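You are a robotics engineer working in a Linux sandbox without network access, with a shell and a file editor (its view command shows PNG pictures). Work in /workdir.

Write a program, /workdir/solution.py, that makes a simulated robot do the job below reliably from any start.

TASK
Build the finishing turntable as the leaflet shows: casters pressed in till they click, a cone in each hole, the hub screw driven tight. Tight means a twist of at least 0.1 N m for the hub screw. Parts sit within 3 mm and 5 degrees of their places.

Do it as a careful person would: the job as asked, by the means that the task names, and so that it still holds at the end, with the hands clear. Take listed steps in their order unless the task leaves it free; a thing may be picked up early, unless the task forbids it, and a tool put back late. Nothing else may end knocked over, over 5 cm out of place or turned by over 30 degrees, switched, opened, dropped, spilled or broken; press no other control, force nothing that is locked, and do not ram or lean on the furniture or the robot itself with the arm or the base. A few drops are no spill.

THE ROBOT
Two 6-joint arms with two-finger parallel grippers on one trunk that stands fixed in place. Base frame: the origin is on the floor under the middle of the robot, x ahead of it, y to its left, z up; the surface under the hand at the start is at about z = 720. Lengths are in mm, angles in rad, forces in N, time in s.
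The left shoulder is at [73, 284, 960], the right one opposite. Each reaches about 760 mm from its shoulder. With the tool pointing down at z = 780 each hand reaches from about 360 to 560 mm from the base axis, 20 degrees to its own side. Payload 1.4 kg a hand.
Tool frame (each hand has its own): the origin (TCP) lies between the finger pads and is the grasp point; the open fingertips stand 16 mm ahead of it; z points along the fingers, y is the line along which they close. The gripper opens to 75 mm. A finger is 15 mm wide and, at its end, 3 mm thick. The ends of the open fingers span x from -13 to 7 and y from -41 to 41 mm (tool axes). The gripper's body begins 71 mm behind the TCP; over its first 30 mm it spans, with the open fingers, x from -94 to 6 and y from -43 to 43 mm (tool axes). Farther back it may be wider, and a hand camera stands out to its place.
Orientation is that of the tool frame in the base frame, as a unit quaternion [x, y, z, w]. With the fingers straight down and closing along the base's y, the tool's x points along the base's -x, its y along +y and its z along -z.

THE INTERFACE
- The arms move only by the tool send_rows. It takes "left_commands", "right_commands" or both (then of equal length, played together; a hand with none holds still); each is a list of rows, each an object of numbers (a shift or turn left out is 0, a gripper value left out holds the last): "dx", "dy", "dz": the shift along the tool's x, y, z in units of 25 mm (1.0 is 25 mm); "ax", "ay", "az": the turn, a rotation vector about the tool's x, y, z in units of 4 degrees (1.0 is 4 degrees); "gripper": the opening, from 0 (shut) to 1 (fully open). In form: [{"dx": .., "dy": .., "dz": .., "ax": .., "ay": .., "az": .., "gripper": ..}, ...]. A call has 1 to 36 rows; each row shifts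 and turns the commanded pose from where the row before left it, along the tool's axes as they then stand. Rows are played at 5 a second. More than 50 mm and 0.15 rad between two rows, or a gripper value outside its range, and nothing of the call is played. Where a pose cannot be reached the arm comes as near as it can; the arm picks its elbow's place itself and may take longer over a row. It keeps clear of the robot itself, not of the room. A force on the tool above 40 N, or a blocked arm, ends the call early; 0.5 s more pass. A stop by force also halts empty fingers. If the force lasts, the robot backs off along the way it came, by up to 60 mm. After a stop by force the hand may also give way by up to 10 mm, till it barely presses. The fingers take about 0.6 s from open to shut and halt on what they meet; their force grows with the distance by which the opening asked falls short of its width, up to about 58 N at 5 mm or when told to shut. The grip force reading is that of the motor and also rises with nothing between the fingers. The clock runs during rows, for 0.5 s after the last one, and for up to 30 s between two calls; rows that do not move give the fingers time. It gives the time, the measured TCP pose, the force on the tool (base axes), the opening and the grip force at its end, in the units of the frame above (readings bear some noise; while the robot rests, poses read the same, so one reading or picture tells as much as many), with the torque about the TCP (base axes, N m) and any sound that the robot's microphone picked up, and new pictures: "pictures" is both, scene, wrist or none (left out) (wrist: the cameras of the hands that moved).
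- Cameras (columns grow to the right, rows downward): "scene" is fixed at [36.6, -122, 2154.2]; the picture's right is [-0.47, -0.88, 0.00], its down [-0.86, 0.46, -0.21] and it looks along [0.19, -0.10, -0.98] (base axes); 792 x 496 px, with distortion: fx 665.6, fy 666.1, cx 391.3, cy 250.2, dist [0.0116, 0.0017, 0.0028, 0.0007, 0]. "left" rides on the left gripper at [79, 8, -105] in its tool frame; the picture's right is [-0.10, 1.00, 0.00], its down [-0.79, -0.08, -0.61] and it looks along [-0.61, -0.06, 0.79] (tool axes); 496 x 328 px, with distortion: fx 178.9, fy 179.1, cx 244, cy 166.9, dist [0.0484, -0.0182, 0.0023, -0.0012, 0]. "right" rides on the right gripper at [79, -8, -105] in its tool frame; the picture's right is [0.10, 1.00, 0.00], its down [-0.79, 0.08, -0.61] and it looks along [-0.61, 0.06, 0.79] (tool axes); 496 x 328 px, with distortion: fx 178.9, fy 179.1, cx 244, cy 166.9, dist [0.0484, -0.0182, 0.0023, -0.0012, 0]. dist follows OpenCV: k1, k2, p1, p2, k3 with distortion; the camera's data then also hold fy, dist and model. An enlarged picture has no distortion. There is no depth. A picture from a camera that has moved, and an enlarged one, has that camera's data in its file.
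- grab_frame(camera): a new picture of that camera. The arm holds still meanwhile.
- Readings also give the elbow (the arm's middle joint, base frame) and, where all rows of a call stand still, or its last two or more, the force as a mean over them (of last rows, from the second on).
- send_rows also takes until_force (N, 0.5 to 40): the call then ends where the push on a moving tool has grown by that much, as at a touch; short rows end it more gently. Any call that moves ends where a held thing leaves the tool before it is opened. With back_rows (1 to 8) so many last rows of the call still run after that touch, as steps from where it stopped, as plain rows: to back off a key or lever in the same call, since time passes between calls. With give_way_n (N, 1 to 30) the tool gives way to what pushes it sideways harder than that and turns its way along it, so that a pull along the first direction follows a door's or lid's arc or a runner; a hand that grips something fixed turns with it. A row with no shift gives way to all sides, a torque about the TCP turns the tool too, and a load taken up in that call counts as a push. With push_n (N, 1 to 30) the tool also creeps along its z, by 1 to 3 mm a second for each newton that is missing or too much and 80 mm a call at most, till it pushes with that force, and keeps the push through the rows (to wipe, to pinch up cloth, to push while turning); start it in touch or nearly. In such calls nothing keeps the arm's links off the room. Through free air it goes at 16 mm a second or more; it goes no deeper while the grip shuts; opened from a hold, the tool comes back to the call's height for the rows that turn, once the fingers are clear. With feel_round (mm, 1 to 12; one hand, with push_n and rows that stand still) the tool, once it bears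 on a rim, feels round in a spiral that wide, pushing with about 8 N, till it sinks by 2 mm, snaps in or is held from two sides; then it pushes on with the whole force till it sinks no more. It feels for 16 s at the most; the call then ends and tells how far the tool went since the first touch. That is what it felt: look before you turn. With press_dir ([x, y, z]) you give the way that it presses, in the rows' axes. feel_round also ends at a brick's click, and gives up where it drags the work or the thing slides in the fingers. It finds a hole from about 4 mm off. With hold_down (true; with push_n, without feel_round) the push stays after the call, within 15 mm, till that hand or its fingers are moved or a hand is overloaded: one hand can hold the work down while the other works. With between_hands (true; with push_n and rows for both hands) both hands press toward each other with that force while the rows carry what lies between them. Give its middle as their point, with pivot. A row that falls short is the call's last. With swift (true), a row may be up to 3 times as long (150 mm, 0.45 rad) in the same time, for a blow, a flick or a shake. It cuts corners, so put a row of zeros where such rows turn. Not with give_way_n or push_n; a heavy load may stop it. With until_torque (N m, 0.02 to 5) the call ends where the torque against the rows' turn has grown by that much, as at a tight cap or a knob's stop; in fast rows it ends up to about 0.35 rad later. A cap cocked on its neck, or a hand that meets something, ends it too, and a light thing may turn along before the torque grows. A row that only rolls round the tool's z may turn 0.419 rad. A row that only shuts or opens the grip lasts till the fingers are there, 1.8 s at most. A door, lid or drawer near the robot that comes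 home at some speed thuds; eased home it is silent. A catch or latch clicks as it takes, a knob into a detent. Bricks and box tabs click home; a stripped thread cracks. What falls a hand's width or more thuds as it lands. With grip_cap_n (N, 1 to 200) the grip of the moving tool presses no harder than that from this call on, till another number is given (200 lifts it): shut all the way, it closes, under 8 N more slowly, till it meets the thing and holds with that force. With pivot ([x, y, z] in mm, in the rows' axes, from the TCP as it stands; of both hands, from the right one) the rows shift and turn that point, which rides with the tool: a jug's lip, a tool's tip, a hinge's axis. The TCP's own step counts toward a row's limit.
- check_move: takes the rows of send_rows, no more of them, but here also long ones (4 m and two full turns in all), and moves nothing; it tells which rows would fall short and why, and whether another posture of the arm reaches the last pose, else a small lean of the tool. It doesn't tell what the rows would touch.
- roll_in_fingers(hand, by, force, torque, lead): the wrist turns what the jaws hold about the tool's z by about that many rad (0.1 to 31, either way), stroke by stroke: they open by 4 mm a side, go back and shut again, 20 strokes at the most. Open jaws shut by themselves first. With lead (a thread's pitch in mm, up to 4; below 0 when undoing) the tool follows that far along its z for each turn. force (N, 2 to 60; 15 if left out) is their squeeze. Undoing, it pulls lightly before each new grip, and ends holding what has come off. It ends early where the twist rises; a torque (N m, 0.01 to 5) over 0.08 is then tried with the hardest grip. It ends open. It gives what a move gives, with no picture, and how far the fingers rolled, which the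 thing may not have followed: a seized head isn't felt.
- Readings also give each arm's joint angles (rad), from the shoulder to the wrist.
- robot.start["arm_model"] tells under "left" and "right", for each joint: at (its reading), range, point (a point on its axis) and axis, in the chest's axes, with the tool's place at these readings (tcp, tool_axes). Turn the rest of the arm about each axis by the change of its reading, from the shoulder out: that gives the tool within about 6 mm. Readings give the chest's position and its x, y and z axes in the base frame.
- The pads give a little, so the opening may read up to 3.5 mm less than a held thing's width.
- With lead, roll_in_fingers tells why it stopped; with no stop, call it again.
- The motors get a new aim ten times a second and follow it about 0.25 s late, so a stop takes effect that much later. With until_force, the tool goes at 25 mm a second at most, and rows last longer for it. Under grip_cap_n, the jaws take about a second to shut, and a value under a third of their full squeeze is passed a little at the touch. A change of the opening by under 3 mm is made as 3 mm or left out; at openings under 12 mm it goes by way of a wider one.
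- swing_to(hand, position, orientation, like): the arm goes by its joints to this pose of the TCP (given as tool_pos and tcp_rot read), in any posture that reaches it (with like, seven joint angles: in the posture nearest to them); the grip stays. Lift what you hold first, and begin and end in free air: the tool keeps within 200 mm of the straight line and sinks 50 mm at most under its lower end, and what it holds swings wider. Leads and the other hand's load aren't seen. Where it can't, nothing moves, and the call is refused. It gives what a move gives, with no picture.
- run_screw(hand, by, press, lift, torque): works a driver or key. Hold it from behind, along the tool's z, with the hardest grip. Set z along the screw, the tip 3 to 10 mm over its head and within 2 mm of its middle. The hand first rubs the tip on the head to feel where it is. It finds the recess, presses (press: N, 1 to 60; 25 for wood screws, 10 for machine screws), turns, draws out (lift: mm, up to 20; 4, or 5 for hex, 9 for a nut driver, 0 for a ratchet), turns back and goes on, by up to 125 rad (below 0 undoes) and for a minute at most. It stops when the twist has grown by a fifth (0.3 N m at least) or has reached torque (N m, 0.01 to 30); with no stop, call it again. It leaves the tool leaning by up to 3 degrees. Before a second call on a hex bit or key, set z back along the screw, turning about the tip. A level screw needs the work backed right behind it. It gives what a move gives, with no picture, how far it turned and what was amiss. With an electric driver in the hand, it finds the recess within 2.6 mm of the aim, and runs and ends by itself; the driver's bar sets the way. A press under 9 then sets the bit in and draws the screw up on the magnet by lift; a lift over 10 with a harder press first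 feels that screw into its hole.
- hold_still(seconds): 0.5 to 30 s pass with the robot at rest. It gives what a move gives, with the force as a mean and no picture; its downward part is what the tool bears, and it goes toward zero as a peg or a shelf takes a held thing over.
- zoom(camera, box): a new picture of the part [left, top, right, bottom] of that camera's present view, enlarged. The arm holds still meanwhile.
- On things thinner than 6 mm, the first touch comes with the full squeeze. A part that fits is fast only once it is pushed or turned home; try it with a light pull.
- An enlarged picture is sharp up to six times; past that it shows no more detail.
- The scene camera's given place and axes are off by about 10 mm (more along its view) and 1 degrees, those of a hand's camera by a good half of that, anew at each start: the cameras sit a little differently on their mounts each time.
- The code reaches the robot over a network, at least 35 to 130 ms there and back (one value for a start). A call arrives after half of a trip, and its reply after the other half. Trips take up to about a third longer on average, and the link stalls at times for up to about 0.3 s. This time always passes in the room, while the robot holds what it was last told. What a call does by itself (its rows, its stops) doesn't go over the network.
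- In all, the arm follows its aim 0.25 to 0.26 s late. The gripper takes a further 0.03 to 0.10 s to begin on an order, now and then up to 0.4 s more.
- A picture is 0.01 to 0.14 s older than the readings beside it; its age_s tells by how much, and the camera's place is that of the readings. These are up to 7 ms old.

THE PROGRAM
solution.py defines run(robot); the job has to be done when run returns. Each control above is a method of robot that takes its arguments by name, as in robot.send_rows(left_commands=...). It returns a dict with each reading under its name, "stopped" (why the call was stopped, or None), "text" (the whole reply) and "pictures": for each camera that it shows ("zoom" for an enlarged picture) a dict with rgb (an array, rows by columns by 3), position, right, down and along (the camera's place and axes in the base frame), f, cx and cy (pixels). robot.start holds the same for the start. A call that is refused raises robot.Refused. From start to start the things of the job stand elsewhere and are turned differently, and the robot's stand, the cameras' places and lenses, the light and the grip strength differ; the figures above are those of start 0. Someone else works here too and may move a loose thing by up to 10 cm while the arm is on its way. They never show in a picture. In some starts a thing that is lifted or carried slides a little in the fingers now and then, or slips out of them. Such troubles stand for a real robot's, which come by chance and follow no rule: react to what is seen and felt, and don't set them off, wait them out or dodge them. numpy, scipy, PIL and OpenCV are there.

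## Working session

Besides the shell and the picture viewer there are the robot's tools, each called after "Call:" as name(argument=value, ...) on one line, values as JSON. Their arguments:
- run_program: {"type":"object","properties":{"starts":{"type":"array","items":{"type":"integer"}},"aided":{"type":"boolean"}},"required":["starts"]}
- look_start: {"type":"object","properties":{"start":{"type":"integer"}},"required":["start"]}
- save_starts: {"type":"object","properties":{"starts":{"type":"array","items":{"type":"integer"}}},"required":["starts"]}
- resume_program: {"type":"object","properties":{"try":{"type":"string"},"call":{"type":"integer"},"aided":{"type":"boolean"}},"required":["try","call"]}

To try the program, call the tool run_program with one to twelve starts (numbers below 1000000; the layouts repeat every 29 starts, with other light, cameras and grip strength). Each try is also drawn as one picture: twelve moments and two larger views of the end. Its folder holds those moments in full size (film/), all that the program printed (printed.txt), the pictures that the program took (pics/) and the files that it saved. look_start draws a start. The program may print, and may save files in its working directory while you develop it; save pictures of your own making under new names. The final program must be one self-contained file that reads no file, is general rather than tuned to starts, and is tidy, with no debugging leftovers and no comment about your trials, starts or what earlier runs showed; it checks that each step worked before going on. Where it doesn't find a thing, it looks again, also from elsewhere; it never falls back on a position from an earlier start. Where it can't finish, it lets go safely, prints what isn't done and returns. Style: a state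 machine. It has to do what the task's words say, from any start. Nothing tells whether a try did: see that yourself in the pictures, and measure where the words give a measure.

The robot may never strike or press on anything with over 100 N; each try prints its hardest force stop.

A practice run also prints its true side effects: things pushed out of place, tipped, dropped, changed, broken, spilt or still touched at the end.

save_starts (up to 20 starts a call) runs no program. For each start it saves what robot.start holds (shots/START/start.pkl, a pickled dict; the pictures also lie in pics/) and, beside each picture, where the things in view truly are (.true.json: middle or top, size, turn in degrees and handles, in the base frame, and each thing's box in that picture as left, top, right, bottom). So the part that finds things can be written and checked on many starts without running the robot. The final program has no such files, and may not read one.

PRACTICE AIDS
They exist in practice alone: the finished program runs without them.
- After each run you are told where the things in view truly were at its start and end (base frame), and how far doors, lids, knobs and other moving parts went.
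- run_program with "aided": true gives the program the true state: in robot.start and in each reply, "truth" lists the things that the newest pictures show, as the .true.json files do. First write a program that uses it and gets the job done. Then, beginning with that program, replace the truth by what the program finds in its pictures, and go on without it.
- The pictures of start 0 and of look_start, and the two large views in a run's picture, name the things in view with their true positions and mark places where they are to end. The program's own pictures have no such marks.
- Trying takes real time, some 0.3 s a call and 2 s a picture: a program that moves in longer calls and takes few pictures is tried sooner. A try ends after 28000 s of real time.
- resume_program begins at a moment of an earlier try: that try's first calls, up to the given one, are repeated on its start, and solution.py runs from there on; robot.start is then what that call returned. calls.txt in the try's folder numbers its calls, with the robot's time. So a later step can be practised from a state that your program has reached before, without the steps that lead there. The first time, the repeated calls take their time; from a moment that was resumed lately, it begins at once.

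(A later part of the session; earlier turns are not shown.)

```bash
cd /workdir && sed -n 318,340p src/n_job.py; cat src/k_hand.py
```

```text
        offsets = pecks @ [np.cross(across, [0, 0, 1]), across]
        self.attempts += 1
        arm.sounds, touch = [], None
        arm.approach(shift(*offsets[0]) @ seat.mouth)
        arm.inspect()
        for offset in offsets:
            if not self.follow_seat(seat):
                return State.CARRY
            arm.aim(shift(*offset) @ seat.mouth)
            rim = touch or seat.mouth[2, 3]
            depth, pegged = arm.peck(rim), seat.buried and length(offset) < 6
            if depth > (2.0 if pegged else min(4.5, seat.entry - 1.3) if touch else 5.0):
                if self.start_screw(rim) if seat is self.screw else self.lower(seat, touch):
                    return self.release(seat)
                depth = rim - arm.foot[2]
                if depth > 3.5:
                    arm.approach(seat.mouth)
                    continue
            if depth < (1.0 if touch else 4.0):
                touch = self.learn_from_touch(seat)
            arm.sink_to((touch or rim) + arm.HOVER, rows=2)
        raise Trouble(f"the {seat.shape.name} didn't go into its seat")

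# ---------------------------------------------------------------- taking and placing parts

def heading_of(T):
    return np.degrees(np.arctan2(T[..., 1, 2], T[..., 0, 2]))


def spun(poses, angles):
    return (poses[..., None, :, :] @ turn(2, np.radians(angles))).reshape(-1, 4, 4)


def ways_round(pose):
    """Poses that look the same as a turned part's pose, and whose y is about level."""
    level = leaning(place(pose), heading_of(pose), tilt_of(pose))
    if not 12 < tilt_of(pose) < 168:
        return spun(level, np.arange(0, 360, 15))
    return spun(level, np.add.outer([0, 180], [-24, -12, 0, 12, 24]).ravel())


class Takings:
    """Ways to take a part: their costs, the part's poses in the fingers, the tool's poses, and the openings."""

    def __init__(self, costs, grasps, poses, openings):
        self.costs, self.grasps, self.poses, self.openings = costs, grasps, poses, openings

    def __getitem__(self, keep):
        return Takings(self.costs[keep], self.grasps[keep], self.poses[keep], self.openings[keep])

    def thinned(self):
        """The two best for each lean of the part in the fingers."""
        alike = self.grasps[:, :3, 2] @ self.grasps[:, :3, 2].T > 0.999
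        return self[(alike & (self.costs < self.costs[:, None])).sum(1) < 2]


class Transfer:
    """A way for an arm to move a part: how it is taken, the tool's pose at which it is set down,
    the seat that it goes into (None on the table), and the cost of it all."""

    def __init__(self, arm, cost, taking, setting, seat):
        self.arm, self.cost, self.setting, self.seat = arm, cost, setting, seat
        self.grasp, self.taking, self.opening = taking.grasps, taking.poses, taking.openings


class Hand(Pilot):
    """An arm that takes parts and sets them in."""

    PADS = np.array([[-1, 11, 0], [-1, 12.8, 1], [-3.5, 13, 2], [1.8, 13, 2]])
    FINGERTIPS = np.array([-1.0, 0.0, FINGERS.TIP])
    SIGHT_LINE = np.array([0, 0, 14]) + np.linspace(0.2, 0.8, 7)[:, None] * [79, 0, -119]
    RELEASE, HOPELESS, HOVER, DROP = 9.0, 45.0, 6.0, 2.0

    def grasps(self, shape, pads=4, step=5, twists=(0,)):
        """A part's possible poses in the fingers, and their costs by twist and by the place on the pads (x, z, cost).
        From its top, it is taken at its first height only."""
        ways = grid(range(pads), shape.grips, np.arange(-180, 180, step), twists)
        pad, height, lean, twist = ways[(ways[:, 1] == shape.grips[0]) | (abs(ways[:, 2]) > 45)].T
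        x, z, cost = self.PADS[pad.astype(int)].T
        poses = shift(x, 0, z) @ inverse(hand_pose(np.zeros(3), 0, lean)) @ turn(0, np.radians(twist)) @ shift(z=-height)
        return poses, cost + abs(twist) / 6

    def ease(self, T, opening, skip=(), lift=30.0, short=0.0):
        """The cost of working at tool poses, or so much short of them: infinite out of reach, and high close to anything."""
        T = raised(T, short)
        cost = np.full(len(T), np.inf)
        likely = np.nonzero((T[:, 2, 2] < -0.45) & (abs(T[:, 2, 1]) < 0.5))[0]
        likely = likely[joint_room(joints_for(self.side, T[likely])) > -0.08]
        for some in np.array_split(likely, len(likely) // 800 + 1):
            q, fine = self.reaches(T[some], 0.05)
            lifted, fine_too = self.reaches(raised(T[some], lift), 0.03)
            fine &= fine_too
            if fine.any():
                q, lifted, some = q[fine], lifted[fine], some[fine]
                gaps = self.gaps(q, opening, skip)
                blind = self.scene.distance(carry(T[some], self.SIGHT_LINE), [*skip, *self.scene.arms.values()]).min(1) < 3
                slant = np.degrees(np.arccos(np.minimum(-T[some, 2, 2], 1)))
                cost[some] = (0.004 * (np.maximum(6 - gaps, 0) ** 2).sum(1) + 12 * np.maximum(0.8 - gaps.min(1), 0)
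                              + (slant / 25) ** 2 * np.where(T[some, 2, 0] < 0, 1.3, 1) + 25 * T[some, 2, 1] ** 2
                              + np.maximum(self.awkwardness(q), self.awkwardness(lifted)) + 8 * blind)
        return cost

    def ease_table(self, poses, grasps, opening, skip, lift=30.0, short=0.0, seated=False):
        """The tool's poses and their costs for each grasp (rows) and each of a part's poses (columns).
        A seat is hard to see and to find with a hand that lies flat."""
        T = poses @ inverse(grasps)[:, None]
        costs = self.ease(T.reshape(-1, 4, 4), opening, skip, lift, short).reshape(T.shape[:2])
        return T, costs + seated * (np.maximum(142 - tilt_of(T), 0) / 6) ** 2

    def takings(self, part, desperate):
        """The best way to take a part by each grasp that this hand can use. Desperate ways pass closer to other
        things, and may meet the part twisted, so that it turns as the fingers shut."""
        twists = np.arange(-44, 45, 11) if desperate else [0]
        grasps, pad_cost = self.grasps(part.shape, twists=twists)
        poses, openings = ways_round(part.pose), part.shape.width + np.array([14.0, 7.0]) + 0.4 * max(twists)
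        if part.shape is SLEEVE:
            poses = np.r_[poses, ways_round(part.pose @ shift(z=SLEEVE.height) @ turn(1, np.pi))]
        (T, wide), (_, narrow) = (self.ease_table(poses, grasps, opening, [part]) for opening in openings)
        costs = np.c_[wide, narrow + 2]
        which, column = np.divmod(costs.argmin(1), len(poses))
        takings = Takings(pad_cost + costs.min(1), grasps, T[np.arange(len(T)), column], openings[which])
        return takings[takings.costs < self.HOPELESS * (2.2 if desperate else 1)]

    def widest(self, T, part, least):
        """The widest opening worth having to go round a part at a tool pose."""
        openings = np.maximum(part.shape.width + np.array([22, 14, 0]), least)
        gaps = np.array([self.gaps(self.joints(T[None]), opening, [part]).min() for opening in openings])
        return openings[np.argmax(gaps > min(gaps[-1] - 0.3, 4))]

    def holding(self):
        """The present grasp as the only way to take the held part."""
        return Takings(np.zeros(1), self.held.pose[None], self.pose[None], np.array([self.opening]))

    def transfers(self, part, takings, goals, further=0.0, seat=None):
        """The best way, if there is one, to bring a part to one of the goal poses, each with a further cost."""
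        lift = seat.entry + 22 if seat else 30.0
        T, costs = self.ease_table(goals, takings.grasps, part.shape.width + self.RELEASE, [part], lift, self.DROP, bool(seat))
        totals = np.where(costs < self.HOPELESS, costs + takings.costs[:, None] + further, np.inf)
        if not np.isfinite(totals).any():
            return []
        row, column = np.unravel_index(totals.argmin(), totals.shape)
        return [Transfer(self, totals[row, column], takings[row], T[row, column], seat)]

    def rise(self, height, pace=40.0):
        self.follow(next(self.escapes(self.q, height, pace)))

    def hover(self, T, least, most, opening=None):
        """Travel to above a tool pose, as high within these bounds as the arm gets there."""
        q, fine = self.reaches(raised(T, np.linspace(least, most, 6)), 0.0)
        if not fine.any():
            raise NoWay(f"the {self.hand} arm doesn't reach far enough")
        self.travel(q[fine][-1], opening)

    def pinched(self, pose):
        """The point on the axis of a part (pose in the tool's axes) that lies between the pads."""
        return place(pose) + pose[:3, 2] * (pose[:3, 2] @ ([0, 0, 11] - place(pose)))

    def grip(self, part):
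        """Shut the fingers on a part, which squares itself between them, and take up its weight."""
        self.rest(3, 0)
        pose, width = inverse(self.pose) @ part.pose, part.shape.width
        span = np.ptp(part.shape.hulls(pose)[0][:, 1]) if isinstance(part.shape, Solid) else width
        if not width - 4.5 < self.opening < max(width + 1.5, span - 2):
            raise Trouble(f"the fingers shut to {self.opening} mm on the {part.shape.name}")
        middle = self.pinched(pose)
        squared = nudged(np.eye(4), np.r_[np.cross(pose[:3, 2], unit(pose[:3, 2] * [1, 0, 1])), 0, 0, 0])
        self.held = Thing(part.shape, shift(*middle * [1, 0, 1]) @ squared @ shift(*-middle) @ pose)
        self.scene.remove(part)
        self.reorder(self.order + self.bearing(self.q) / self.STIFFNESS)

    def lift(self, height, pace=25.0):
        """Rise by a short way first, and let go of a held thing that doesn't come along."""
        start = self.pose[2, 3]
        self.rise(30, pace)
        if self.held and self.pose[2, 3] < start + 12:
            raise Trouble(f"what the hand took for the {self.let_go().shape.name} doesn't come up")
        if height > 40:
            self.rise(height - 30)

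    def has_lost(self):
        return bool(self.held) and self.opening < self.held.shape.width - 4.5

    def inspect(self):
        """Measure where the held part sits, as it may have slid or turned between the pads; gives the share
        of its edges that the picture bears out."""
        held = self.held
        if self.has_lost():
            raise Trouble(f"the {held.shape.name} has left the fingers")
        view = Arm.look(self, carry(self.pose, held.middle[None])[0], 0.65 * held.shape.extent + 14)
        pad, axis = self.pinched(held.pose), held.pose[:3, 2]
        prior = spread_matrix((1, 2, 10), 1e3, view.tool[:3, :3] @ np.c_[np.cross([0, 1, 0], axis), [0, 1, 0], axis]) \
            + spread_matrix(1e3, (1.5, 0.7, 1.0), view.tool[:3, :3])
        fit = fit_pose(held.shape, view.tool @ held.pose, [view], prior, (2.5, 1.5, 1.0, 0.6))
        if fit.support < (0.45 if held.shape is SCREW else 0.6):
            x, z, lean = grid(pad[0] + np.arange(-6, 6.1), np.arange(min(pad[2], 12) - 4, FINGERS.TIP + 1), np.arange(-16, 17, 4)).T
            poses = view.tool @ shift(x, 0, z) @ turn(1, np.radians(lean)) @ shift(*-pad * [1, 0, 1]) @ held.pose
            start = poses[edge_score(held.shape.edges(view, fit.pose), poses, view, 0.8).argmax()]
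            slid = fit_pose(held.shape, start, [view], prior, (1.5, 1.0, 0.6))
            fit = slid if slid.support > fit.support + 0.1 else fit
        if fit.support > 0.4:
            held.pose = inverse(view.tool) @ fit.pose
        return fit.support

    @property
    def foot(self):
        return place(self.pose @ self.held.pose)

    def upright_at(self, goal):
        """The tool pose, turned as little as can be, at which the held part has the goal's place and axis."""
        part = self.pose @ self.held.pose
        return placed(nudged(part, np.r_[np.cross(part[:3, 2], goal[:3, 2]), 0, 0, 0]), place(goal)) @ inverse(self.held.pose)

    def approach(self, goal):
        """Come to about where the shoulder alone will sink the held thing, upright, to the goal, unless it is there."""
        point = place(self.held.pose)
        way = self.sinking(point)[0]
        T = shift(*-self.HOVER * way) @ self.upright_at(goal)
        step = step_between(self.pose @ shift(*point), T @ shift(*point))
        if length(step[:3]) > 0.05 or abs(step[5]) > 6 or length(step[3:] + way * step[5]) > 5:
            self.move(T, 12)

    def aim(self, goal, tolerance=0.45):
        """Hover just where the shoulder alone will sink the held thing's foot to the goal."""
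        point = place(self.held.pose)
        self.approach(goal)
        self.steer(place(goal) - self.HOVER * self.sinking(point)[0], point, (4.0, tolerance, tolerance), 7)

    def sink_to(self, height, beyond=0.0, rows=4):
        self.sink(place(self.held.pose), self.foot[2] - height, beyond, rows)

    def peck(self, rim):
        """Lower the held part onto a hole's rim at that height, and press it straight down if it has begun
        to enter; gives how deep it has sunk."""
        self.sink_to(rim, 0.022, 6)
        if 1.2 < rim - self.foot[2] < 5:
            self.relax()
            self.press([0, 0, -8], place(self.held.pose), 0.8)
        return rim - self.foot[2]

    def touch_at(self, height):
        """Correct the held part's depth in front of the camera, given the height at which its foot stands."""
        sight = unit(self.foot - place(self.pose @ inverse(self.calibration.tool_in_camera(self.hand))))
        change = np.clip((height - self.foot[2]) * sight[2] / (sight[2] ** 2 + 0.1), -5, 5) * sight
        self.held.pose = inverse(self.pose) @ shift(*change) @ self.pose @ self.held.pose

    def lower_into(self, goal, slack):
        """Lower the held part, whose foot has found its hole, bit by bit till it is within some slack of the goal's
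        depth, and ease it to all sides where it sticks; gives how high above that depth it has come to rest."""
        sides = list(np.r_[np.zeros((1, 3)), ring(1.5, 0, 3)])
        while sides and self.foot[2] > goal[2, 3] + slack:
            start = self.foot
            stage = min(start[2] - goal[2, 3] + 3, 16)
            self.move(self.upright_at(placed(goal, start + sides[0] - [0, 0, stage])), 6)
            if self.foot[2] > max(start[2] - stage / 2, goal[2, 3] + slack):
                self.relax()
                sides.pop(0)
        return self.foot[2] - goal[2, 3]

    def let_go(self, room=RELEASE):
        """Hand the held thing's weight over and open by some room without stirring it; gives the thing as it was left."""
        thing, self.held = Thing(self.held.shape, self.pose @ self.held.pose), None
        self.relax()
        self.rest(3, max(thing.shape.width, self.opening) + room)
        return thing
```

```bash
cd /workdir && cat src/j_pilot.py src/m_plan.py; cat dev/job.py
```

```text
# ---------------------------------------------------------------- finding ways for an arm

class Pilot(Arm):
    """An arm that keeps clear of what the scene holds, and passes above any small part, known or not."""

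    LOWEST_WAY, LINK_RADII = 835, np.repeat([45, 38], [6, 2])

    def __init__(self, robot, hand, calibration, scene):
        super().__init__(robot, hand, calibration)
        self.scene, self.shunned, self.baffled = scene, [], 0
        self.parked = joints_for(self.side, hand_pose([300, 370 * self.side, 1060], 0, 20))

    def links(self, q):
        """Points along the forearm, and in the motor that stands out from the wrist."""
        points, axes, tool = joint_frames(self.side, q)
        forearm = points[..., 3:4, :] + (points[..., 2:3, :] - points[..., 3:4, :]) * np.linspace(0, 1, 6)[:, None]
        wrist = points[..., 4, :] + place(self.tool(q)) - place(tool)
        return np.concatenate([forearm, wrist[..., None, :] + self.side * axes[..., 4:5, :] * [[45], [76]]], -2)

    def note_place(self, q):
        """Enter this arm in the scene at these joint angles, for the other one to keep clear of."""
        hand = np.array([[-12, 0, -15, 50], [-44, 0, -80, 85], [-44, 0, -170, 50], [80, 0, -115, 35]], float)
        spheres = [np.c_[carry(self.tool(q), hand[:, :3]), hand[:, 3]], np.c_[self.links(q), self.LINK_RADII + 5]]
        if self.held:
            spheres.append(np.c_[carry(self.tool(q) @ self.held.pose, self.held.shape.spheres[:, :3]), self.held.shape.spheres[:, 3]])
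        self.scene.arms[self.hand] = Thing(Balls(np.concatenate(spheres)), np.eye(4))

    def gaps(self, q, opening, skip=(), held=None):
        """How far each piece of the hand, a held thing and the links is from anything else, at joint angles (n x 6)."""
        spheres, skip = FINGERS.spheres(opening), [*skip, self.scene.arms.get(self.hand)]
        spheres[:, 3] += 0.04 * (FINGERS.TIP - spheres[:, 2])
        if held:
            spheres = np.r_[spheres, np.c_[carry(held.pose, held.shape.spheres[:, :3]), held.shape.spheres[:, 3]]]
        hand = self.scene.distance(carry(self.tool(q), spheres[:, :3]), skip) - spheres[:, 3]
        return np.c_[hand, self.scene.distance(self.links(q), skip) - self.LINK_RADII]

    def clearance(self, q, opening, held=None):
        return self.gaps(q, opening, held=held).min(-1)

    def reaches(self, T, room=0.06):
        """Joint angles for poses, and which of them are truly within reach."""
        q = self.joints(T)
        return q, (joint_room(q) > room) & (length(place(self.tool(q)) - place(T)) < 1.0)

    def between(self, a, b):
        step = step_between(forward(self.side, a), forward(self.side, b))
        span = max(length(step[3:]) / 42, length(step[:3]) / 0.125, abs(b - a).max() / 0.125)
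        return a + eased(span)[:, None] * (b - a)

    def awkwardness(self, q):
        """The cost of joint angles near their ends, with a nearly straight elbow or a twisted wrist, or like some
        at which things went wrong."""
        return (12 * np.maximum(0.3 - joint_room(q), 0) + 50 * np.maximum(0.95 - q[:, 2], 0) ** 2 + 0.3 * q[:, 5] ** 2
                + 2 * (q[:, 4] - np.pi / 2) ** 2 + self.dislike(q))

    def dislike(self, q):
        """The cost of joint angles near shunned ones, and of closing the fingers along the same line at the same spot."""
        cost, T = 0.0, self.tool(q) if self.shunned else None
        for other in self.shunned:
            S = self.tool(other)
            alike = (length(place(T) - place(S)) < 25) & (abs(T[:, :3, 1] @ S[:3, 1]) > 0.9)
            cost += 8 * np.exp(-(length(q - other) / 0.35) ** 2) + 6 * alike
        return cost

    def escapes(self, q, height, pace=40.0):
        """Paths from joint angles to a pose that much higher: straight up, drawn in or out, or a little way up
        and then by the joints."""
        T = self.tool(q)
        inward = unit((shoulder(self.side) - place(T)) * [1, 1, 0])
        for drift in (0 * inward, 0.3 * inward, [0.3, 0, 0], 0.7 * inward, [0.7, 0, -0.2], inward - [0, 0, 0.3]):
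            path, fine = self.reaches(straight(T, shift(*height * (drift + np.array([0, 0, 1]))) @ T, pace), 0.0)
            if fine.all():
                yield path
        path, fine = self.reaches(straight(T, raised(T, min(height, 30)), 20), 0.0)
        first = np.r_[[q], path[np.cumprod(fine) > 0]]
        ends = [first[-1] - 0.9 * np.eye(6)[self.LIFT]] + [np.r_[q[0] + aside, self.parked[1:5], q[5]] for aside in (0, 0.4, -0.4)]
        for end in ends:
            way = np.linspace(first[-1], end, 25)
            gained = place(self.tool(way))[:, 2] - T[2, 3]
            yield np.r_[first, self.between(first[-1], way[np.minimum(gained, height).argmax()])]

    def route(self, goal, opening):
        """The lowest way to the goal's joint angles that keeps clear, and by how much it does."""
        ends = np.array([self.q, goal])
        tight, spots = self.clearance(ends, opening, self.held), place(self.tool(ends))

        def spare(path):
            dense = np.concatenate([path, (path[1:] + path[:-1]) / 2])
            gone = length(place(self.tool(dense))[:, None] - spots)
            needed = np.minimum((np.minimum(tight, 30) - 3 + 0.2 * np.maximum(gone - 25, 0)).min(1), 25)
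            return (self.clearance(dense, opening, self.held) - needed).min()

        def first_clear(paths):
            best = None
            for path in paths:
                trial = path, spare(path)
                best = trial if best is None or trial[1] > best[1] else best
                if best[1] >= 0:
                    break
            return best

        def by_level(level):
            up, down = (first_clear(self.escapes(q, level - z))[0] if level > z + 10 else np.array([q])
                        for q, z in zip(ends, spots[:, 2]))
            return np.concatenate([up[len(up) < 2:], self.between(up[-1], down[-1]), down[-2::-1], [goal]])

        nearby = length((spots[1] - spots[0])[:2]) < 25 and abs(goal - self.q).max() < 0.5
        return first_clear(by_level(level) for level in [0] * int(nearby) + [*range(self.LOWEST_WAY, 1200, 45)])

    def travel(self, goal, opening=None, daring=1):
        """Go round all obstacles to the goal's joint angles."""
        path, spare = self.route(goal, max(self.opening, opening or 0))
        if spare < -15 * daring:
            self.shunned.append(goal)
            self.baffled += 1
            raise NoWay(f"the {self.hand} arm has no clear way")
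        self.baffled = 0
        self.follow(path, opening)
        if path[:, 2].min() < 1.0:
            self.reorder(self.order)

    def park(self):
        if abs(self.q - self.parked).max() > 0.1:
            self.travel(self.parked, daring=1 + self.baffled / 2)

    def viewpoints(self, target, distance, slant=25.0, unlike=(), apart=40.0, margin=25.0, skip=()):
        """Joint angles, the best first, to see a point from about that far and at that slant from the
        vertical, if possible from another direction than the views that it should be unlike."""
        bearing = np.degrees(np.arctan2(*(target - shoulder(self.side))[1::-1]))
        yaw, pitch, stretch = grid(bearing + np.arange(-100, 101, 20), np.arange(-25, 66, 10), [1, 1.3, 1.7, 2.3]).T
        T = hand_pose(np.zeros(3), yaw, pitch)
        camera = place(inverse(self.calibration.tool_in_camera(self.hand)))
        sight = T[:, :3, :3] @ [-0.26, 0, 0.966]
        T = placed(T, target - sight * distance * stretch[:, None] - T[:, :3, :3] @ camera)
        q, fine = self.reaches(T)
        cost = (abs(np.degrees(np.arccos(np.minimum(-sight[:, 2], 1))) - slant) / 15 + 2.5 * np.log(stretch)
                + 0.4 * abs(q - self.q).max(1) + 2 * np.maximum(0.9 - q[:, 2], 0))
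        for view in unlike:
            cost += np.maximum(apart - np.degrees(np.arccos(np.clip(sight @ unit(target - view.eye), -1, 1))), 0) / 7
        refused = []
        for k in (k for k in np.argsort(cost) if fine[k]):
            line = target - sight[k] * np.arange(35, distance * stretch[k] - 20, 12)[:, None]
            if all(length(q[k] - other) > 0.4 for other in refused) \
                    and self.scene.distance(line, [*skip, self.scene.arms.get(self.hand)]).min() > 8 \
                    and self.clearance(q[k:k + 1], self.opening, held=self.held)[0] > margin:
                yield q[k]
                refused.append(q[k])

    def look(self, target, radius):
        """An enlarged picture in which what the hand holds is masked."""
        view = super().look(target, radius)
        return view.without(self.held.shape.hulls(view.tool @ self.held.pose)) if self.held else view
# ---------------------------------------------------------------- planning

EASY, WORTH_A_DETOUR, SETTING_DOWN, DEAD_END = 7.0, 16.0, 6.0, 200.0
Push = namedtuple("Push", "cost arm pose")


def cheapest(options):
    return min(options, key=lambda option: option.cost, default=None)


def plan_move(cell, part, takings, seats, impatience):
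    """The best next move for a part, given some arms' ways to take it: into one of the seats, the far
    ones first, or onto the table as a step toward them, which costs so much more. None if there is no such move."""
    takings = {arm: ways for arm, ways in takings.items() if len(ways.costs)}
    if not takings:
        return None
    origin = shoulder(min(takings, key=lambda arm: takings[arm].costs.min()).side)
    least, moves = min(ways.costs.min() for ways in takings.values()), []
    for rank, seat in enumerate(sorted(seats, key=lambda seat: -length(seat.middle - origin))):
        for arm, ways in takings.items():
            moves += arm.transfers(part, ways, ways_round(seat.pose), 0.5 * rank, seat)
        if moves and cheapest(moves).cost < least + EASY:
            break
    if not moves or cheapest(moves).cost > least + WORTH_A_DETOUR + impatience:
        moves += detours(cell, part, takings, seats, impatience)
    return cheapest(moves)


def detours(cell, part, takings, seats, impatience=0.0):
    """Each arm's best way to set a part down on the table, with a view to the moves that must follow."""
    shape = part.shape
    spots = cell.scene.free_spots(part, (part.middle + seats[0].middle) / 2, 6)
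    if not len(spots):
        return []
    spot, heading, tilt = grid(range(len(spots)), range(0, 360, 30), shape.stages).T
    rests = leaning(np.c_[spots[spot], np.zeros(len(spot))], heading, tilt) @ shift(z=-shape.middle[0, 2])
    rests[:, 2, 3] += TABLE - shape.hulls(rests)[0][..., 2].min(1)
    rests, goals = spun(rests, [0, 180]), np.concatenate([ways_round(seat.pose)[::2] for seat in seats[::2]])
    tables = []
    for arm in cell.arms.values():
        grasps, pad_cost = arm.grasps(shape, 2, 10)
        there = arm.ease_table(rests, grasps, shape.width + 14, [part])[1].reshape(len(grasps), -1, 2).min(2)
        tables.append((there, pad_cost, arm.ease_table(goals, grasps, shape.width + arm.RELEASE, [part], seated=True)[1].min(1)))
    there, pad_cost, home = (np.concatenate(column) for column in zip(*tables))
    stop = SETTING_DOWN + 3.0 * (tilt == 0) * (shape in (CONE, CASTER))
    further = np.full(len(tilt), DEAD_END)
    for _ in range(3):
        onward = np.minimum(home, (there + further).min(1))
        further = np.minimum(stop + (there + (pad_cost + onward)[:, None]).min(0), DEAD_END)
    return [move for arm, ways in takings.items() for move in arm.transfers(part, ways.thinned(), rests, np.repeat(further, 2) + impatience)]


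def plan_shedding(cell, arm):
    """A way to bring the held part down to the table anyhow, as near to one of its rests as the hand allows."""
    part = Thing(arm.held.shape, arm.pose @ arm.held.pose)
    spots = np.r_[cell.scene.free_spots(part, part.middle, 8), [part.middle[:2]]]
    spot, yaw, pitch = grid(range(len(spots)), range(0, 360, 30), range(-40, 56, 4)).T
    T = hand_pose(np.c_[spots[spot], np.zeros(len(spot))], yaw, pitch)
    fingers, opening = FINGERS.spheres(arm.opening), part.shape.width + arm.RELEASE
    T[:, 2, 3] = TABLE + 1 - np.minimum(arm.held.shape.hulls(T @ arm.held.pose)[0][..., 2].min(1),
                                        (carry(T, fingers[:, :3])[..., 2] - fingers[:, 3]).min(1))
    costs = arm.ease(T, opening) + abs(tilt_of(T @ arm.held.pose)[:, None] - part.shape.stages).min(1)
    return Transfer(arm, costs.min(), arm.holding()[0], T[costs.argmin()], None)


def plan_push(arm, point):
    """The best pose for pressing down on a point with the shut fingertips."""
    yaw, pitch = grid(np.arange(0, 360, 15), np.arange(-10, 31, 5)).T
    T = hand_pose(point, yaw, pitch) @ shift(*-arm.FINGERTIPS)
    cost = arm.ease(raised(T, 6), 0) + (pitch / 8) ** 2 + 0.5 * length(joints_for(arm.side, T) - arm.q)
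    return Push(cost.min(), arm, T[cost.argmin()])


def driver_cost(arm, T, opening, strain=0.0):
    """The cost of tool poses for working with the driver, which may be pressed down with a force (N)."""
    q, fine = arm.reaches(T, 0.02)
    cost = np.full(len(T), np.inf)
    if fine.any():
        q = q[fine]
        pressed = q + arm.jacobian(q, [0, 0, 0])[..., 5] * -1e-3 * strain / arm.STIFFNESS
        gaps = np.minimum(arm.clearance(q, opening), arm.clearance(pressed, opening))
        cost[fine] = arm.awkwardness(q) + np.where(gaps > 2, 0.04 * np.maximum(15 - gaps, 0) ** 2, np.inf)
    return cost


def plan_driving(arm, takings, top):
    """The best way to stand the driver on the screw's top, given some ways to take it."""
    T = spun(placed(np.eye(4), top), np.arange(0, 360, 10)) @ inverse(takings.grasps)[:, None]
    flat = T.reshape(-1, 4, 4)
    costs = driver_cost(arm, flat, DRIVER.width, 20.0) + np.where(arm.reaches(raised(flat, 30), 0.0)[1], 0, np.inf)
    costs = costs.reshape(T.shape[:2]) + takings.costs[:, None]
    if not np.isfinite(costs).any():
        return []
    row, column = np.unravel_index(costs.argmin(), costs.shape)
    return [Transfer(arm, costs[row, column], takings[row], T[row, column], None)]


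def driver_takings(arm, driver):
    """Ways to take the driver by its body from the side and to draw it out of its block."""
    height, pitch, heading = grid(DRIVER.grips, range(40, 76, 5), range(0, 360, 90)).T
    grasps = inverse(shift(z=height) @ hand_pose(np.zeros(3), heading, pitch) @ shift(z=-2))
    T = driver.pose @ inverse(grasps)
    costs = driver_cost(arm, T, 60) + ((pitch - 55) / 15) ** 2 + 3 * (heading % 180 > 0)
    for other in (raised(T, DRIVER.DRAW), T @ shift(z=-DRIVER.APPROACH)):
        q, fine = arm.reaches(other, 0.0)
        costs += np.where(fine, 0.5 * arm.awkwardness(q), np.inf)
    return Takings(costs, grasps, T, np.full(len(T), arm.FULL_OPENING))[np.isfinite(costs)]
# ---- dev wrapper for the whole job
import zlib as _zl, io as _io, os as _os, resource as _res
NAMES={'painting cone':CONE,'ball caster':CASTER,'bronze sleeve':SLEEVE,'hub washer':WASHER,'hub screw':SCREW,'turntable platter':PLATTER,'turntable base':BASE}
SHAPES={s.name:s for s in (BASE,PLATTER,PLATTER_RIM,CASTER_TRAY,CONE_TRAY,HUB_TRAY,BLOCK,DRIVER,HEAD,*KIT)}
_G=globals()
class Stop(BaseException): pass
class _P(_pk.Pickler):
    def persistent_id(s,o):
        if o is s.job.robot: return ('robot',)
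        if o is s.job.scene.ground: return ('ground',)
        if isinstance(o,(Plate,Solid,Driver)): return ('shape',o.name)
        if isinstance(o,type) and _G.get(o.__name__) is o: return ('class',o.__name__)
        if isinstance(o,np.ndarray) and o.dtype==np.uint8 and o.ndim==3: return ('zeros',o.shape)
class _U(_pk.Unpickler):
    def persistent_load(s,p):
        return {'robot':lambda:s.robot,'ground':lambda:np.zeros(FINE.shape,np.float32),'shape':lambda:SHAPES[p[1]],'class':lambda:_G[p[1]],'zeros':lambda:np.zeros(p[1],np.uint8)}[p[0]]()
def snapshot(job,state):
    b=_io.BytesIO(); p=_P(b); p.job=job; p.dump(job)
    with open('states.pkl','ab') as f: _pk.dump((job.robot.n,job.robot.t,state.name,_zl.compress(b.getvalue())),f)
def snapshots(run):
    with open(f'/workdir/runs/{run}/states.pkl','rb') as f:
        while True:
            try: yield _pk.load(f)
            except Exception: return
def restore(blob,robot):
    u=_U(_io.BytesIO(_zl.decompress(blob))); u.robot=robot; job=u.load(); job.scene.lay_ground()
    class R: start=_pk.load(open('/workdir/runs/014_start0/log.pkl','rb'))[2]
    fresh=Job(R)
    for a,b in [(job,fresh),(job.cell,fresh.cell),(job.scene,fresh.scene),*zip(job.cell.arms.values(),fresh.cell.arms.values())]:
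        for k,v in vars(b).items():
            if k not in vars(a) and k not in ('steps','filled','cones'): setattr(a,k,v)
    return job
def f1(x): return '('+' '.join('%.1f'%v for v in np.ravel(x))+')'
def f0(x): return '('+' '.join('%.0f'%v for v in np.ravel(x))+')'
def true_near(robot,shape,p):
    ts=[t for t in robot.truth or [] if NAMES.get(t['name']) is shape]
    if not ts: return ''
    t=min(ts,key=lambda t:length(np.array(t['centre'])-p)); return f"T{f0(t['centre'])}t{t['tilt']}"
def around(cls,name,after):
    f=getattr(cls,name) if not isinstance(cls,dict) else cls[name]
    def g(*a,**k):
        t0=_time.process_time(); r=f(*a,**k); after(r,_time.process_time()-t0,*a,**k); return r
    if isinstance(cls,dict): cls[name]=g
    else: setattr(cls,name,g)
def say(*a): print('   ',*a)
def instrument(robot):
    S={'state':''}
    def kept(v,dt,a,*b,**k): keep(S['state'],v,n=robot.n,held=a.held and (a.held.shape.name,a.held.pose))
    around(Arm,'picture',kept)
    around(Hand,'peck',lambda r,dt,a,rim:say('peck depth %.1f'%r,'#%d'%robot.n))
    steer=Arm.steer
    def st2(a,target,point,tol,*b):
        n=robot.n; m0=target-place(a.pose@shift(*point)); steer(a,target,point,tol,*b); m=target-place(a.pose@shift(*point)); w=a.sinking(point)[0]
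        if np.max(tol)>3: m,m0=[np.r_[(x+w*x[2])[:2],x[2]] for x in (m,m0)]
        say('steer',robot.n-n,f1(m0),'->',f1(m),'tilt %.1f'%tilt_of(a.pose@a.held.pose) if a.held else '','J3 %.2f'%a.q[2])
    Arm.steer=st2
    touch=Hand.touch_at
    def tch(a,h):
        b=a.foot; touch(a,h); m=a.foot-place(S['job'].move.seat.mouth); say('touch corr',f1(a.foot-b),'miss',f1(m[:2]))
    Hand.touch_at=tch
    around(Cell,'relate_platter',lambda r,dt,c,a,h:say('touch platter miss',f1(a.foot-place(S['job'].move.seat.mouth))))
    def filled(r,dt,seat,views):
        fit=fit_pose(seat,np.eye(4) if r is None else r,views,spread_matrix(4,3),(4.0,2.5,1.5,1.0,0.6) if r is None else (0.6,))
        say('seat',seat.holds(r),'%.1f mm %.1f deg %.2f'%(length(carry(fit.pose,seat.shape.middle)-seat.shape.middle)[0],tilt_of(fit.pose),fit.support),f1([cone_votes(v,fit.pose) for v in views]) if seat.shape is CONE else '',f0(seat.middle),true_near(robot,seat.shape,seat.middle))
    around(Seat,'find',filled)
    around(Hand,'lower_into',lambda r,dt,a,g,s:say('lowered %.1f'%r,'#%d'%robot.n))

    def sunk(r,dt,a,h,beyond=0,rows=4):
        if beyond and a.held.shape is SCREW: say('screw foot',f1(a.foot),'#%d'%robot.n)
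    around(Hand,'sink_to',sunk)
    around(Job,'start_screw',lambda r,dt,j,rim:say('started',r,'%.1f'%(rim-j.arm.foot[2]),'#%d'%robot.n))
    def insp(r,dt,a):
        p=a.held.pose; say('held %.2f'%r,f1(a.pinched(p)),'lean %.1f %.1f'%(np.degrees(np.arctan2(p[0,2],-p[2,2])),np.degrees(np.arcsin(p[1,2]))),'h %.1f'%((a.pinched(p)-place(p))@p[:3,2]),'w',a.opening)
    around(Hand,'inspect',insp)
    around(Cell,'fit_plate',lambda r,dt,c,plate,view,*b:say('plate',plate.name,'%.2f'%r.support,'sight %.2f'%r.in_sight,f1(step_between(c.scene.fixtures[plate].pose,r.pose)[2:]*[57.3,1,1,1]),'#%d'%robot.n))
    around(_G,'find_parts',lambda r,dt,sc,*b:say('found %.0fs'%dt,'; '.join(f'{p.shape.name}{f0(p.middle)}t{tilt_of(p.pose):.0f} a{p.agreement:.2f} {true_near(robot,p.shape,p.middle) if len(r)<5 else ""}' for p in r)))
    around(_G,'relocate',lambda r,dt,sc,part,*b:say('reloc',None if r is None else f1(place(r)-place(part.pose))))
    def pm(m,dt,c,part,*b):
        say('plan %.0fs'%dt,m and f"{m.arm.hand} cost {m.cost:.1f} {'seat' if m.seat else 'TABLE'}{f0(place(m.setting@m.grasp))} t{tilt_of(m.setting@m.grasp):.0f} slant {180-tilt_of(m.taking):.0f}/{180-tilt_of(m.setting):.0f} open {m.opening}")
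    around(_G,'plan_move',pm)
    around(Cell,'relate_bit',lambda r,dt,c,a,m:say('bit on block, miss',f1(a.foot-place(m)),'#%d'%robot.n))
    around(_G,'pin',lambda r,dt,*b:say('pin %.2f'%r))
    around(_G,'find_bit',lambda r,dt,v,g,s:say('bit %.2f'%r[1],'vs guess',f1(place(r[0])-place(g)),'miss',f1(place(r[0])-place(S['job'].screw_top)),'tilt %.1f'%tilt_of(r[0])))
    around(Hand,'grip',lambda r,dt,a,p:say('grip',a.opening))
    around(Calibration,'find_fingers',lambda r,dt,c,h,v:say('fingers',h,r))
    read=Arm.read
    def rd(a,reply):
        if reply.get('heard') and reply is not getattr(a,'reply',None): say('HEARD',reply['heard'],'#%d'%robot.n)
        read(a,reply)
    Arm.read=rd
    step=Job.step
    def st(job,state):
        S['state']=state.name; S['job']=job
        if job.cell.survey is None: snapshot(job,state)
        print(f'#{robot.n} {robot.t:.0f}s cpu{_time.process_time():.0f} {state.name}',job.free[0].shape.name if job.free else '',len(job.free))
        age=(_time.time()-T0)/60
        alive=[d for d in _os.listdir('..') if d[:3]==_os.path.basename(_os.getcwd())[:3] and _os.path.exists(f'../{d}/out.txt') and not _os.path.exists(f'../{d}/done')]
        if STOP(job,state) or age>CAP or (age>SOFT and len(alive)<=FEW) or job.troubles>TROUBLES and not job.quitting:
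            print('STOPPED age %.0f'%age); raise Stop()
        return step(job,state)
    Job.step=st
    for name in [s.name.lower() for s in State if s is not State.DONE]:
        def wrap(f):
            def g(job):
                try: return f(job)
                except Exception as e:
                    if not isinstance(e,Trouble): _tb.print_exc(file=_sys.stdout)
                    raise
            return g
        setattr(Job,name,wrap(getattr(Job,name)))
    return S
def verdict(robot):
    robot.grab_frame(camera='scene'); T=robot.truth or []
    get=lambda n:[t for t in T if t['name']==n]
    for n in NAMES:
        print('END',n,' '.join(f"{f0(t['centre'])}t{t['tilt']}" for t in get(n)))
    print('END',[(t['name'][-5:],t['centre'],t.get('tilt',t.get('now'))) for t in T if 'screwdriver' in t['name']])
STOP,CAP,SOFT,FEW,TROUBLES=(lambda job,state:False),80,60,2,16
T0=_time.time()
def go(robot):
    S=instrument(robot)
    try:
        if robot.start['time_s']>0:
            run=open('/workdir/resume.txt').read().split()[0]; t=robot.start['time_s']
            n,t0,name,blob=min(snapshots(run),key=lambda s:abs(s[1]-t)+1e-9*s[0]); print('resumed',n,t0,t,name)
            job=restore(blob,robot); robot.n,robot.t=n,t
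            job.run(State[name])
        else: Job(robot).run()
    except Stop: pass
    finally:
        print('END t %.0f calls %d cpu %.0f mem %d'%(robot.t,robot.n,_time.process_time(),_res.getrusage(0).ru_maxrss/1024))
        print('END wall %.0f min'%((_time.time()-T0)/60)); open('done','w')
        if robot.truth: verdict(robot)
```

```bash
cd /workdir && cat src/l_cell.py
```

```text
# ---------------------------------------------------------------- the robot at its table

class Cell:
    """Both arms and all that they know of the table."""

    STATIONS = ((300, 380, -3), (420, 300, 8), (500, 380, 20), (500, 130, 20), (390, 80, 13), (300, 150, -2))
    STATION_HEIGHT, TILES = 1005, ((28, 0, 244, 143), (244, 0, 460, 143))
    HOLED = (BASE, PLATTER, CASTER_TRAY, CONE_TRAY)
    MOUNTED, REACH = TABLE + 35, 780

    def __init__(self, robot):
        start = robot.start
        self.scene = Scene()
        self.calibration = Calibration({hand: inverse(read_pose(start, hand)) @ picture_pose(start["pictures"][hand])
                                        for hand in SIDES})
        self.arms = {hand: Hand(robot, hand, self.calibration, self.scene) for hand in SIDES}
        self.survey = []

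    def other(self, arm):
        return self.arms["left" if arm.hand == "right" else "right"]

    def make_way(self, arm):
        """Park the other arm unless it holds something, and tell the scene where to reckon with the arms."""
        other = self.other(arm)
        if not other.held:
            arm.note_place(arm.q)
            other.park()
        arm.note_place(arm.parked)
        other.note_place(other.q if other.held else other.parked)

    def view_of(self, arm, target, distance, radius, opening=None, **wishes):
        """A picture of a point from a well-chosen place, or None if the arm has none."""
        self.make_way(arm)
        for q in islice(arm.viewpoints(target, distance, **wishes), 4):
            try:
                arm.travel(q, opening)
            except NoWay:
                continue
            return arm.look(target, radius)
        return None

    def sight(self, target, distance, radius, **wishes):
        """A picture of a point by the nearest empty hand that gets one."""
        arms = sorted((arm for arm in self.arms.values() if not arm.held), key=lambda arm: length(target - shoulder(arm.side)))
        for arm, eased_wishes in [(arm, more) for more in ({}, {"margin": 12}) for arm in arms]:
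            view = self.view_of(arm, target, distance, radius, **{**wishes, **eased_wishes})
            if view:
                return view
        raise NoWay(f"no camera gets a sight of {target.round()}")

    # ------------------------------------------------------------ the first look round

    def sweep(self, farther):
        """Pictures of the whole table from high above it, with the hands pitched so much (degrees) farther out."""
        views = []
        for arm in self.arms.values():
            self.make_way(arm)
            for x, y, pitch in self.STATIONS:
                pose = hand_pose([x, y * arm.side, self.STATION_HEIGHT], 0, pitch + farther)
                arm.follow(arm.between(arm.q, joints_for(arm.side, pose)), arm.FULL_OPENING)
                views += [arm.picture(tile) for tile in self.TILES]
            arm.follow(arm.between(arm.q, arm.parked))
        return views

    def calibrate(self, views):
        """Learn the arms' errors from the plates that these views show, and place those plates in the scene."""
        calibration = self.calibration
        self.survey += views
        for view in views:
            calibration.locate(view)
            holes = find_holes(view, TABLE + 18)
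            for plate in self.HOLED:
                fit = find_plate(plate, view, holes, TABLE)
                if fit:
                    calibration.add(view, plate, fit)
        calibration.solve()
        self.survey = [view for view in self.survey if not any(np.allclose(view.q, q) for q in calibration.doubted)]
        for view in self.survey:
            calibration.locate(view)
        for plate, spot in calibration.latest.items():
            self.scene.set_fixture(plate, calibration.spots[spot])

    def place_fixtures(self):
        """Find the trays and the driver in the survey, and map what else stands about."""
        scene = self.scene
        for tray in (CASTER_TRAY, CONE_TRAY, HUB_TRAY):
            known = scene.fixtures.pop(tray, None)
            fits = [fit_pose(tray, known.pose, self.survey, LEVEL, (1.2,))] if tray in self.calibration.latest else []
            if not fits or fits[0].support < 0.4:
                fits.append(find_outline(tray, self.survey, scene.covered(scene.fixtures.values(), 4)))
            fit = max(fits, key=lambda fit: fit.support)
            if fit.support > 0.3:
                scene.set_fixture(tray, fit.pose)
        for shape, pose in zip((BLOCK, DRIVER), find_driver(self.survey) or ()):
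            scene.set_fixture(shape, pose)
        scene.map_clutter(self.survey)

    def study_base(self):
        """Look at the base with both hands from several sides, which ties the arms to each other."""
        for arm in self.arms.values():
            views = []
            for slant, opening in ((30, 42), (30, 20), (45, 68), (10, 75)):
                target = self.scene.fixtures[BASE].middle
                view = self.view_of(arm, target, 320, 125, opening, slant=slant, unlike=views, margin=60)
                views += [view] if view else []
            self.calibration.find_fingers(arm.hand, views)
            self.calibrate(views)

    # ------------------------------------------------------------ keeping up with things

    def level_of(self, plate):
        return self.MOUNTED if self.scene.fixtures[plate].pose[2, 3] > (TABLE + self.MOUNTED) / 2 else TABLE

    def place_plate(self, plate, pose):
        """Note a plate's pose; the base stays under a mounted platter."""
        self.scene.set_fixture(plate, pose)
        if self.level_of(plate) == self.MOUNTED:
            self.scene.set_fixture(BASE, placed(self.scene.fixtures[BASE].pose, [*place(pose)[:2], TABLE]))

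    def fit_plate(self, plate, view, span, spin=6, pose=None):
        """A plate's fit in a view, up to a span (mm) from a pose or from where it was. The base may have spun that
        far (degrees), and the platter by any angle."""
        pose = self.scene.fixtures[plate].pose if pose is None else pose
        seats = [seat for seat in self.scene.fitted if seat.plate is plate]
        view = view.without([hull for arm in self.arms.values() if arm.held and arm.hand != view.hand
                             for hull in arm.held.shape.hulls(arm.pose @ arm.held.pose) + FINGERS.hulls(arm.pose, arm.opening)])

        def fitted(shape, start, view):
            level = leaning([*place(start)[:2], self.level_of(plate)], np.degrees(np.arctan2(start[1, 0], start[0, 0])), 0)
            return fit_pose(shape, start, [view], spread_matrix((0.5, 0.5, 3), (3, 3, 2)), (2.5, 1.5, 1.0, 0.6), level)

        laden = Laden(plate, seats)
        if plate is not PLATTER:
            return fitted(laden, next(likely_poses(laden, view, pose, span, spin)), view)
        bare = view.without_yellow()
        filled = [any(np.allclose(seat.foot[:2], hole) for seat in seats) for hole in PLATTER.holes]
        start = turn_platter(view, fitted(PLATTER_RIM, next(likely_poses(PLATTER_RIM, bare, pose, span, 0)), bare).pose, filled)
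        starts = start @ turn(2, np.radians(np.arange(-6, 6.1)))
        return fitted(laden, starts[edge_score(laden.edges(view, start), starts, view, 1.2).argmax()], view)

    def track(self, plate, view, span=5.0, spin=6):
        """Follow a plate in a view; tells whether it was there. Its edges show less well from low down."""
        fit = self.fit_plate(plate, view, span, spin)
        there = fit.support > np.interp(unit(view.eye - place(fit.pose))[2], (0.4, 0.65), (0.36, 0.5))
        if there:
            self.place_plate(plate, fit.pose)
        return there

    def relate_platter(self, arm, height):
        """Place the base by how the other hand sees it lie to the held platter, which rests that high above it."""
        own = arm.pose @ arm.held.pose
        view = self.other(arm).look(place(own) - [0, 0, 20], 130)
        base = self.fit_plate(BASE, view, 6)
        view = view.without(FINGERS.hulls(arm.pose, arm.opening) + PLATTER.hulls(own)[1:])
        seen = fit_pose(PLATTER, placed(own, [*place(own)[:2], base.pose[2, 3] + height]), [view],
                        spread_matrix((0.5, 0.5, 3), (5, 5, 0.2)), (7.0, 4.0, 2.5, 1.5, 1.0))
        if min(base.support, seen.support) > 0.35:
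            self.place_plate(BASE, shift(*place(own) - place(seen.pose)) @ base.pose)

    def relate_bit(self, arm, mouth):
        """Correct the held driver's pose by how the other hand sees its bit stand beside the mouth of the block's hole."""
        block, own = self.scene.fixtures[BLOCK], arm.pose @ arm.held.pose
        try:
            view = self.sight(place(mouth) + [0, 0, 15], 220, 95, slant=50, skip=[block])
        except NoWay:
            return
        top, pose = placed(mouth, [*place(mouth)[:2], TABLE + BLOCK.thickness]), placed(block.pose, [*place(mouth)[:2], TABLE])
        pin(view, BLOCK, pose, [], 24)
        if pin(view, Hole(BLOCK.hole_radius), top, [(BLOCK, pose)], 4) > 0.3:
            tip, support = find_bit([view], placed(own, [*place(own)[:2], top[2, 3]]), 16)
            change = (view.at_height(view.project(place(tip)), top[2, 3]) - place(own)) * [1, 1, 0]
            if support > 0.35 and length(change) < 25:
                arm.held.pose = inverse(arm.pose) @ shift(*change) @ own

    def search_plate(self, plate, view):
        """A plate's best fit in a view, however far it has been moved."""
        shape, spin = (PLATTER_RIM, 0) if plate is PLATTER else (plate, 36)
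        starts = islice(likely_poses(shape, view, self.scene.fixtures[plate].pose, 130, spin, 22), 5)
        return max((self.fit_plate(plate, view, 6, 6, start) for start in starts), key=lambda fit: fit.support * min(fit.in_sight, 0.6))

    def refind(self, plate):
        """Look for a plate that is no longer where it was."""
        views = []
        for _ in range(3):
            views.append(self.sight(self.scene.fixtures[plate].middle, 330, 230, slant=15, unlike=views, apart=25, margin=50))
            fit = self.search_plate(plate, views[-1])
            if fit.support > 0.5 and fit.in_sight > 0.4:
                return self.place_plate(plate, fit.pose)
        raise Trouble(f"the {plate.name} isn't to be seen near its last place")

    def refind_driver(self):
        views = []
        for _ in range(2):
            views.append(self.sight(self.scene.fixtures[BLOCK].middle, 380, 230, slant=40, unlike=views, margin=70,
                                    skip=[self.scene.fixtures[BLOCK], self.scene.fixtures[DRIVER]]))
        for shape, pose in zip((BLOCK, DRIVER), find_driver(views) or ()):
            self.scene.set_fixture(shape, pose)

    def notice(self, views, wanted, near, radius, least=0.36):
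        """Find the loose parts that views show round a point, in place of those known there."""
        scene = self.scene
        found = find_parts(scene, [Evidence(view, scene) for view in views], wanted, near, radius, least)
        found = [part for part in found if min(length(part.middle - shoulder(side)) for side in SIDES.values()) < self.REACH]
        scene.loose = [part for part in scene.loose if length((part.middle - near)[:2]) > 0.7 * radius
                       and all(new.distance(part.middle[None])[0] > 5 for new in found)]
        scene.loose += [Thing(part.shape, part.pose, part.agreement) for part in found]

    def follow_part(self, arm, part):
        """Fit a part anew in a picture by the hand that is about to take it."""
        if part.shape is PLATTER:
            there = self.track(PLATTER, arm.look(part.middle, 110), 8)
        else:
            pose = relocate(self.scene, part, arm.look(part.middle, 0.65 * part.shape.extent + 14))
            there = pose is not None
            part.pose = pose if there else part.pose
        if not there:
            raise Trouble(f"the {part.shape.name} isn't under the hand")

    def look_into(self, seats):
        """For some seats of one plate: the part, if any, that pictures from two sides show at each, as a pose in the seat's axes."""
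        plate, single, wide, sights = seats[0].plate, len(seats) == 1, [], []
        for _ in range(2):
            middle = np.mean([seat.middle for seat in seats], 0)
            wide.append(self.sight(middle, 190 if single else 270, 120, slant=32, unlike=wide, apart=50, skip=seats))
            if not self.track(plate, wide[-1], 8, 12):
                self.refind(plate)
                raise Trouble(f"the {plate.name} had moved")
            view = self.arms[wide[-1].hand].look(seats[0].middle, 36) if single else wide[-1]
            sights.append([view.from_frame(seat.pose) for seat in seats])
        return [seat.find(views) for seat, views in zip(seats, zip(*sights))]
```

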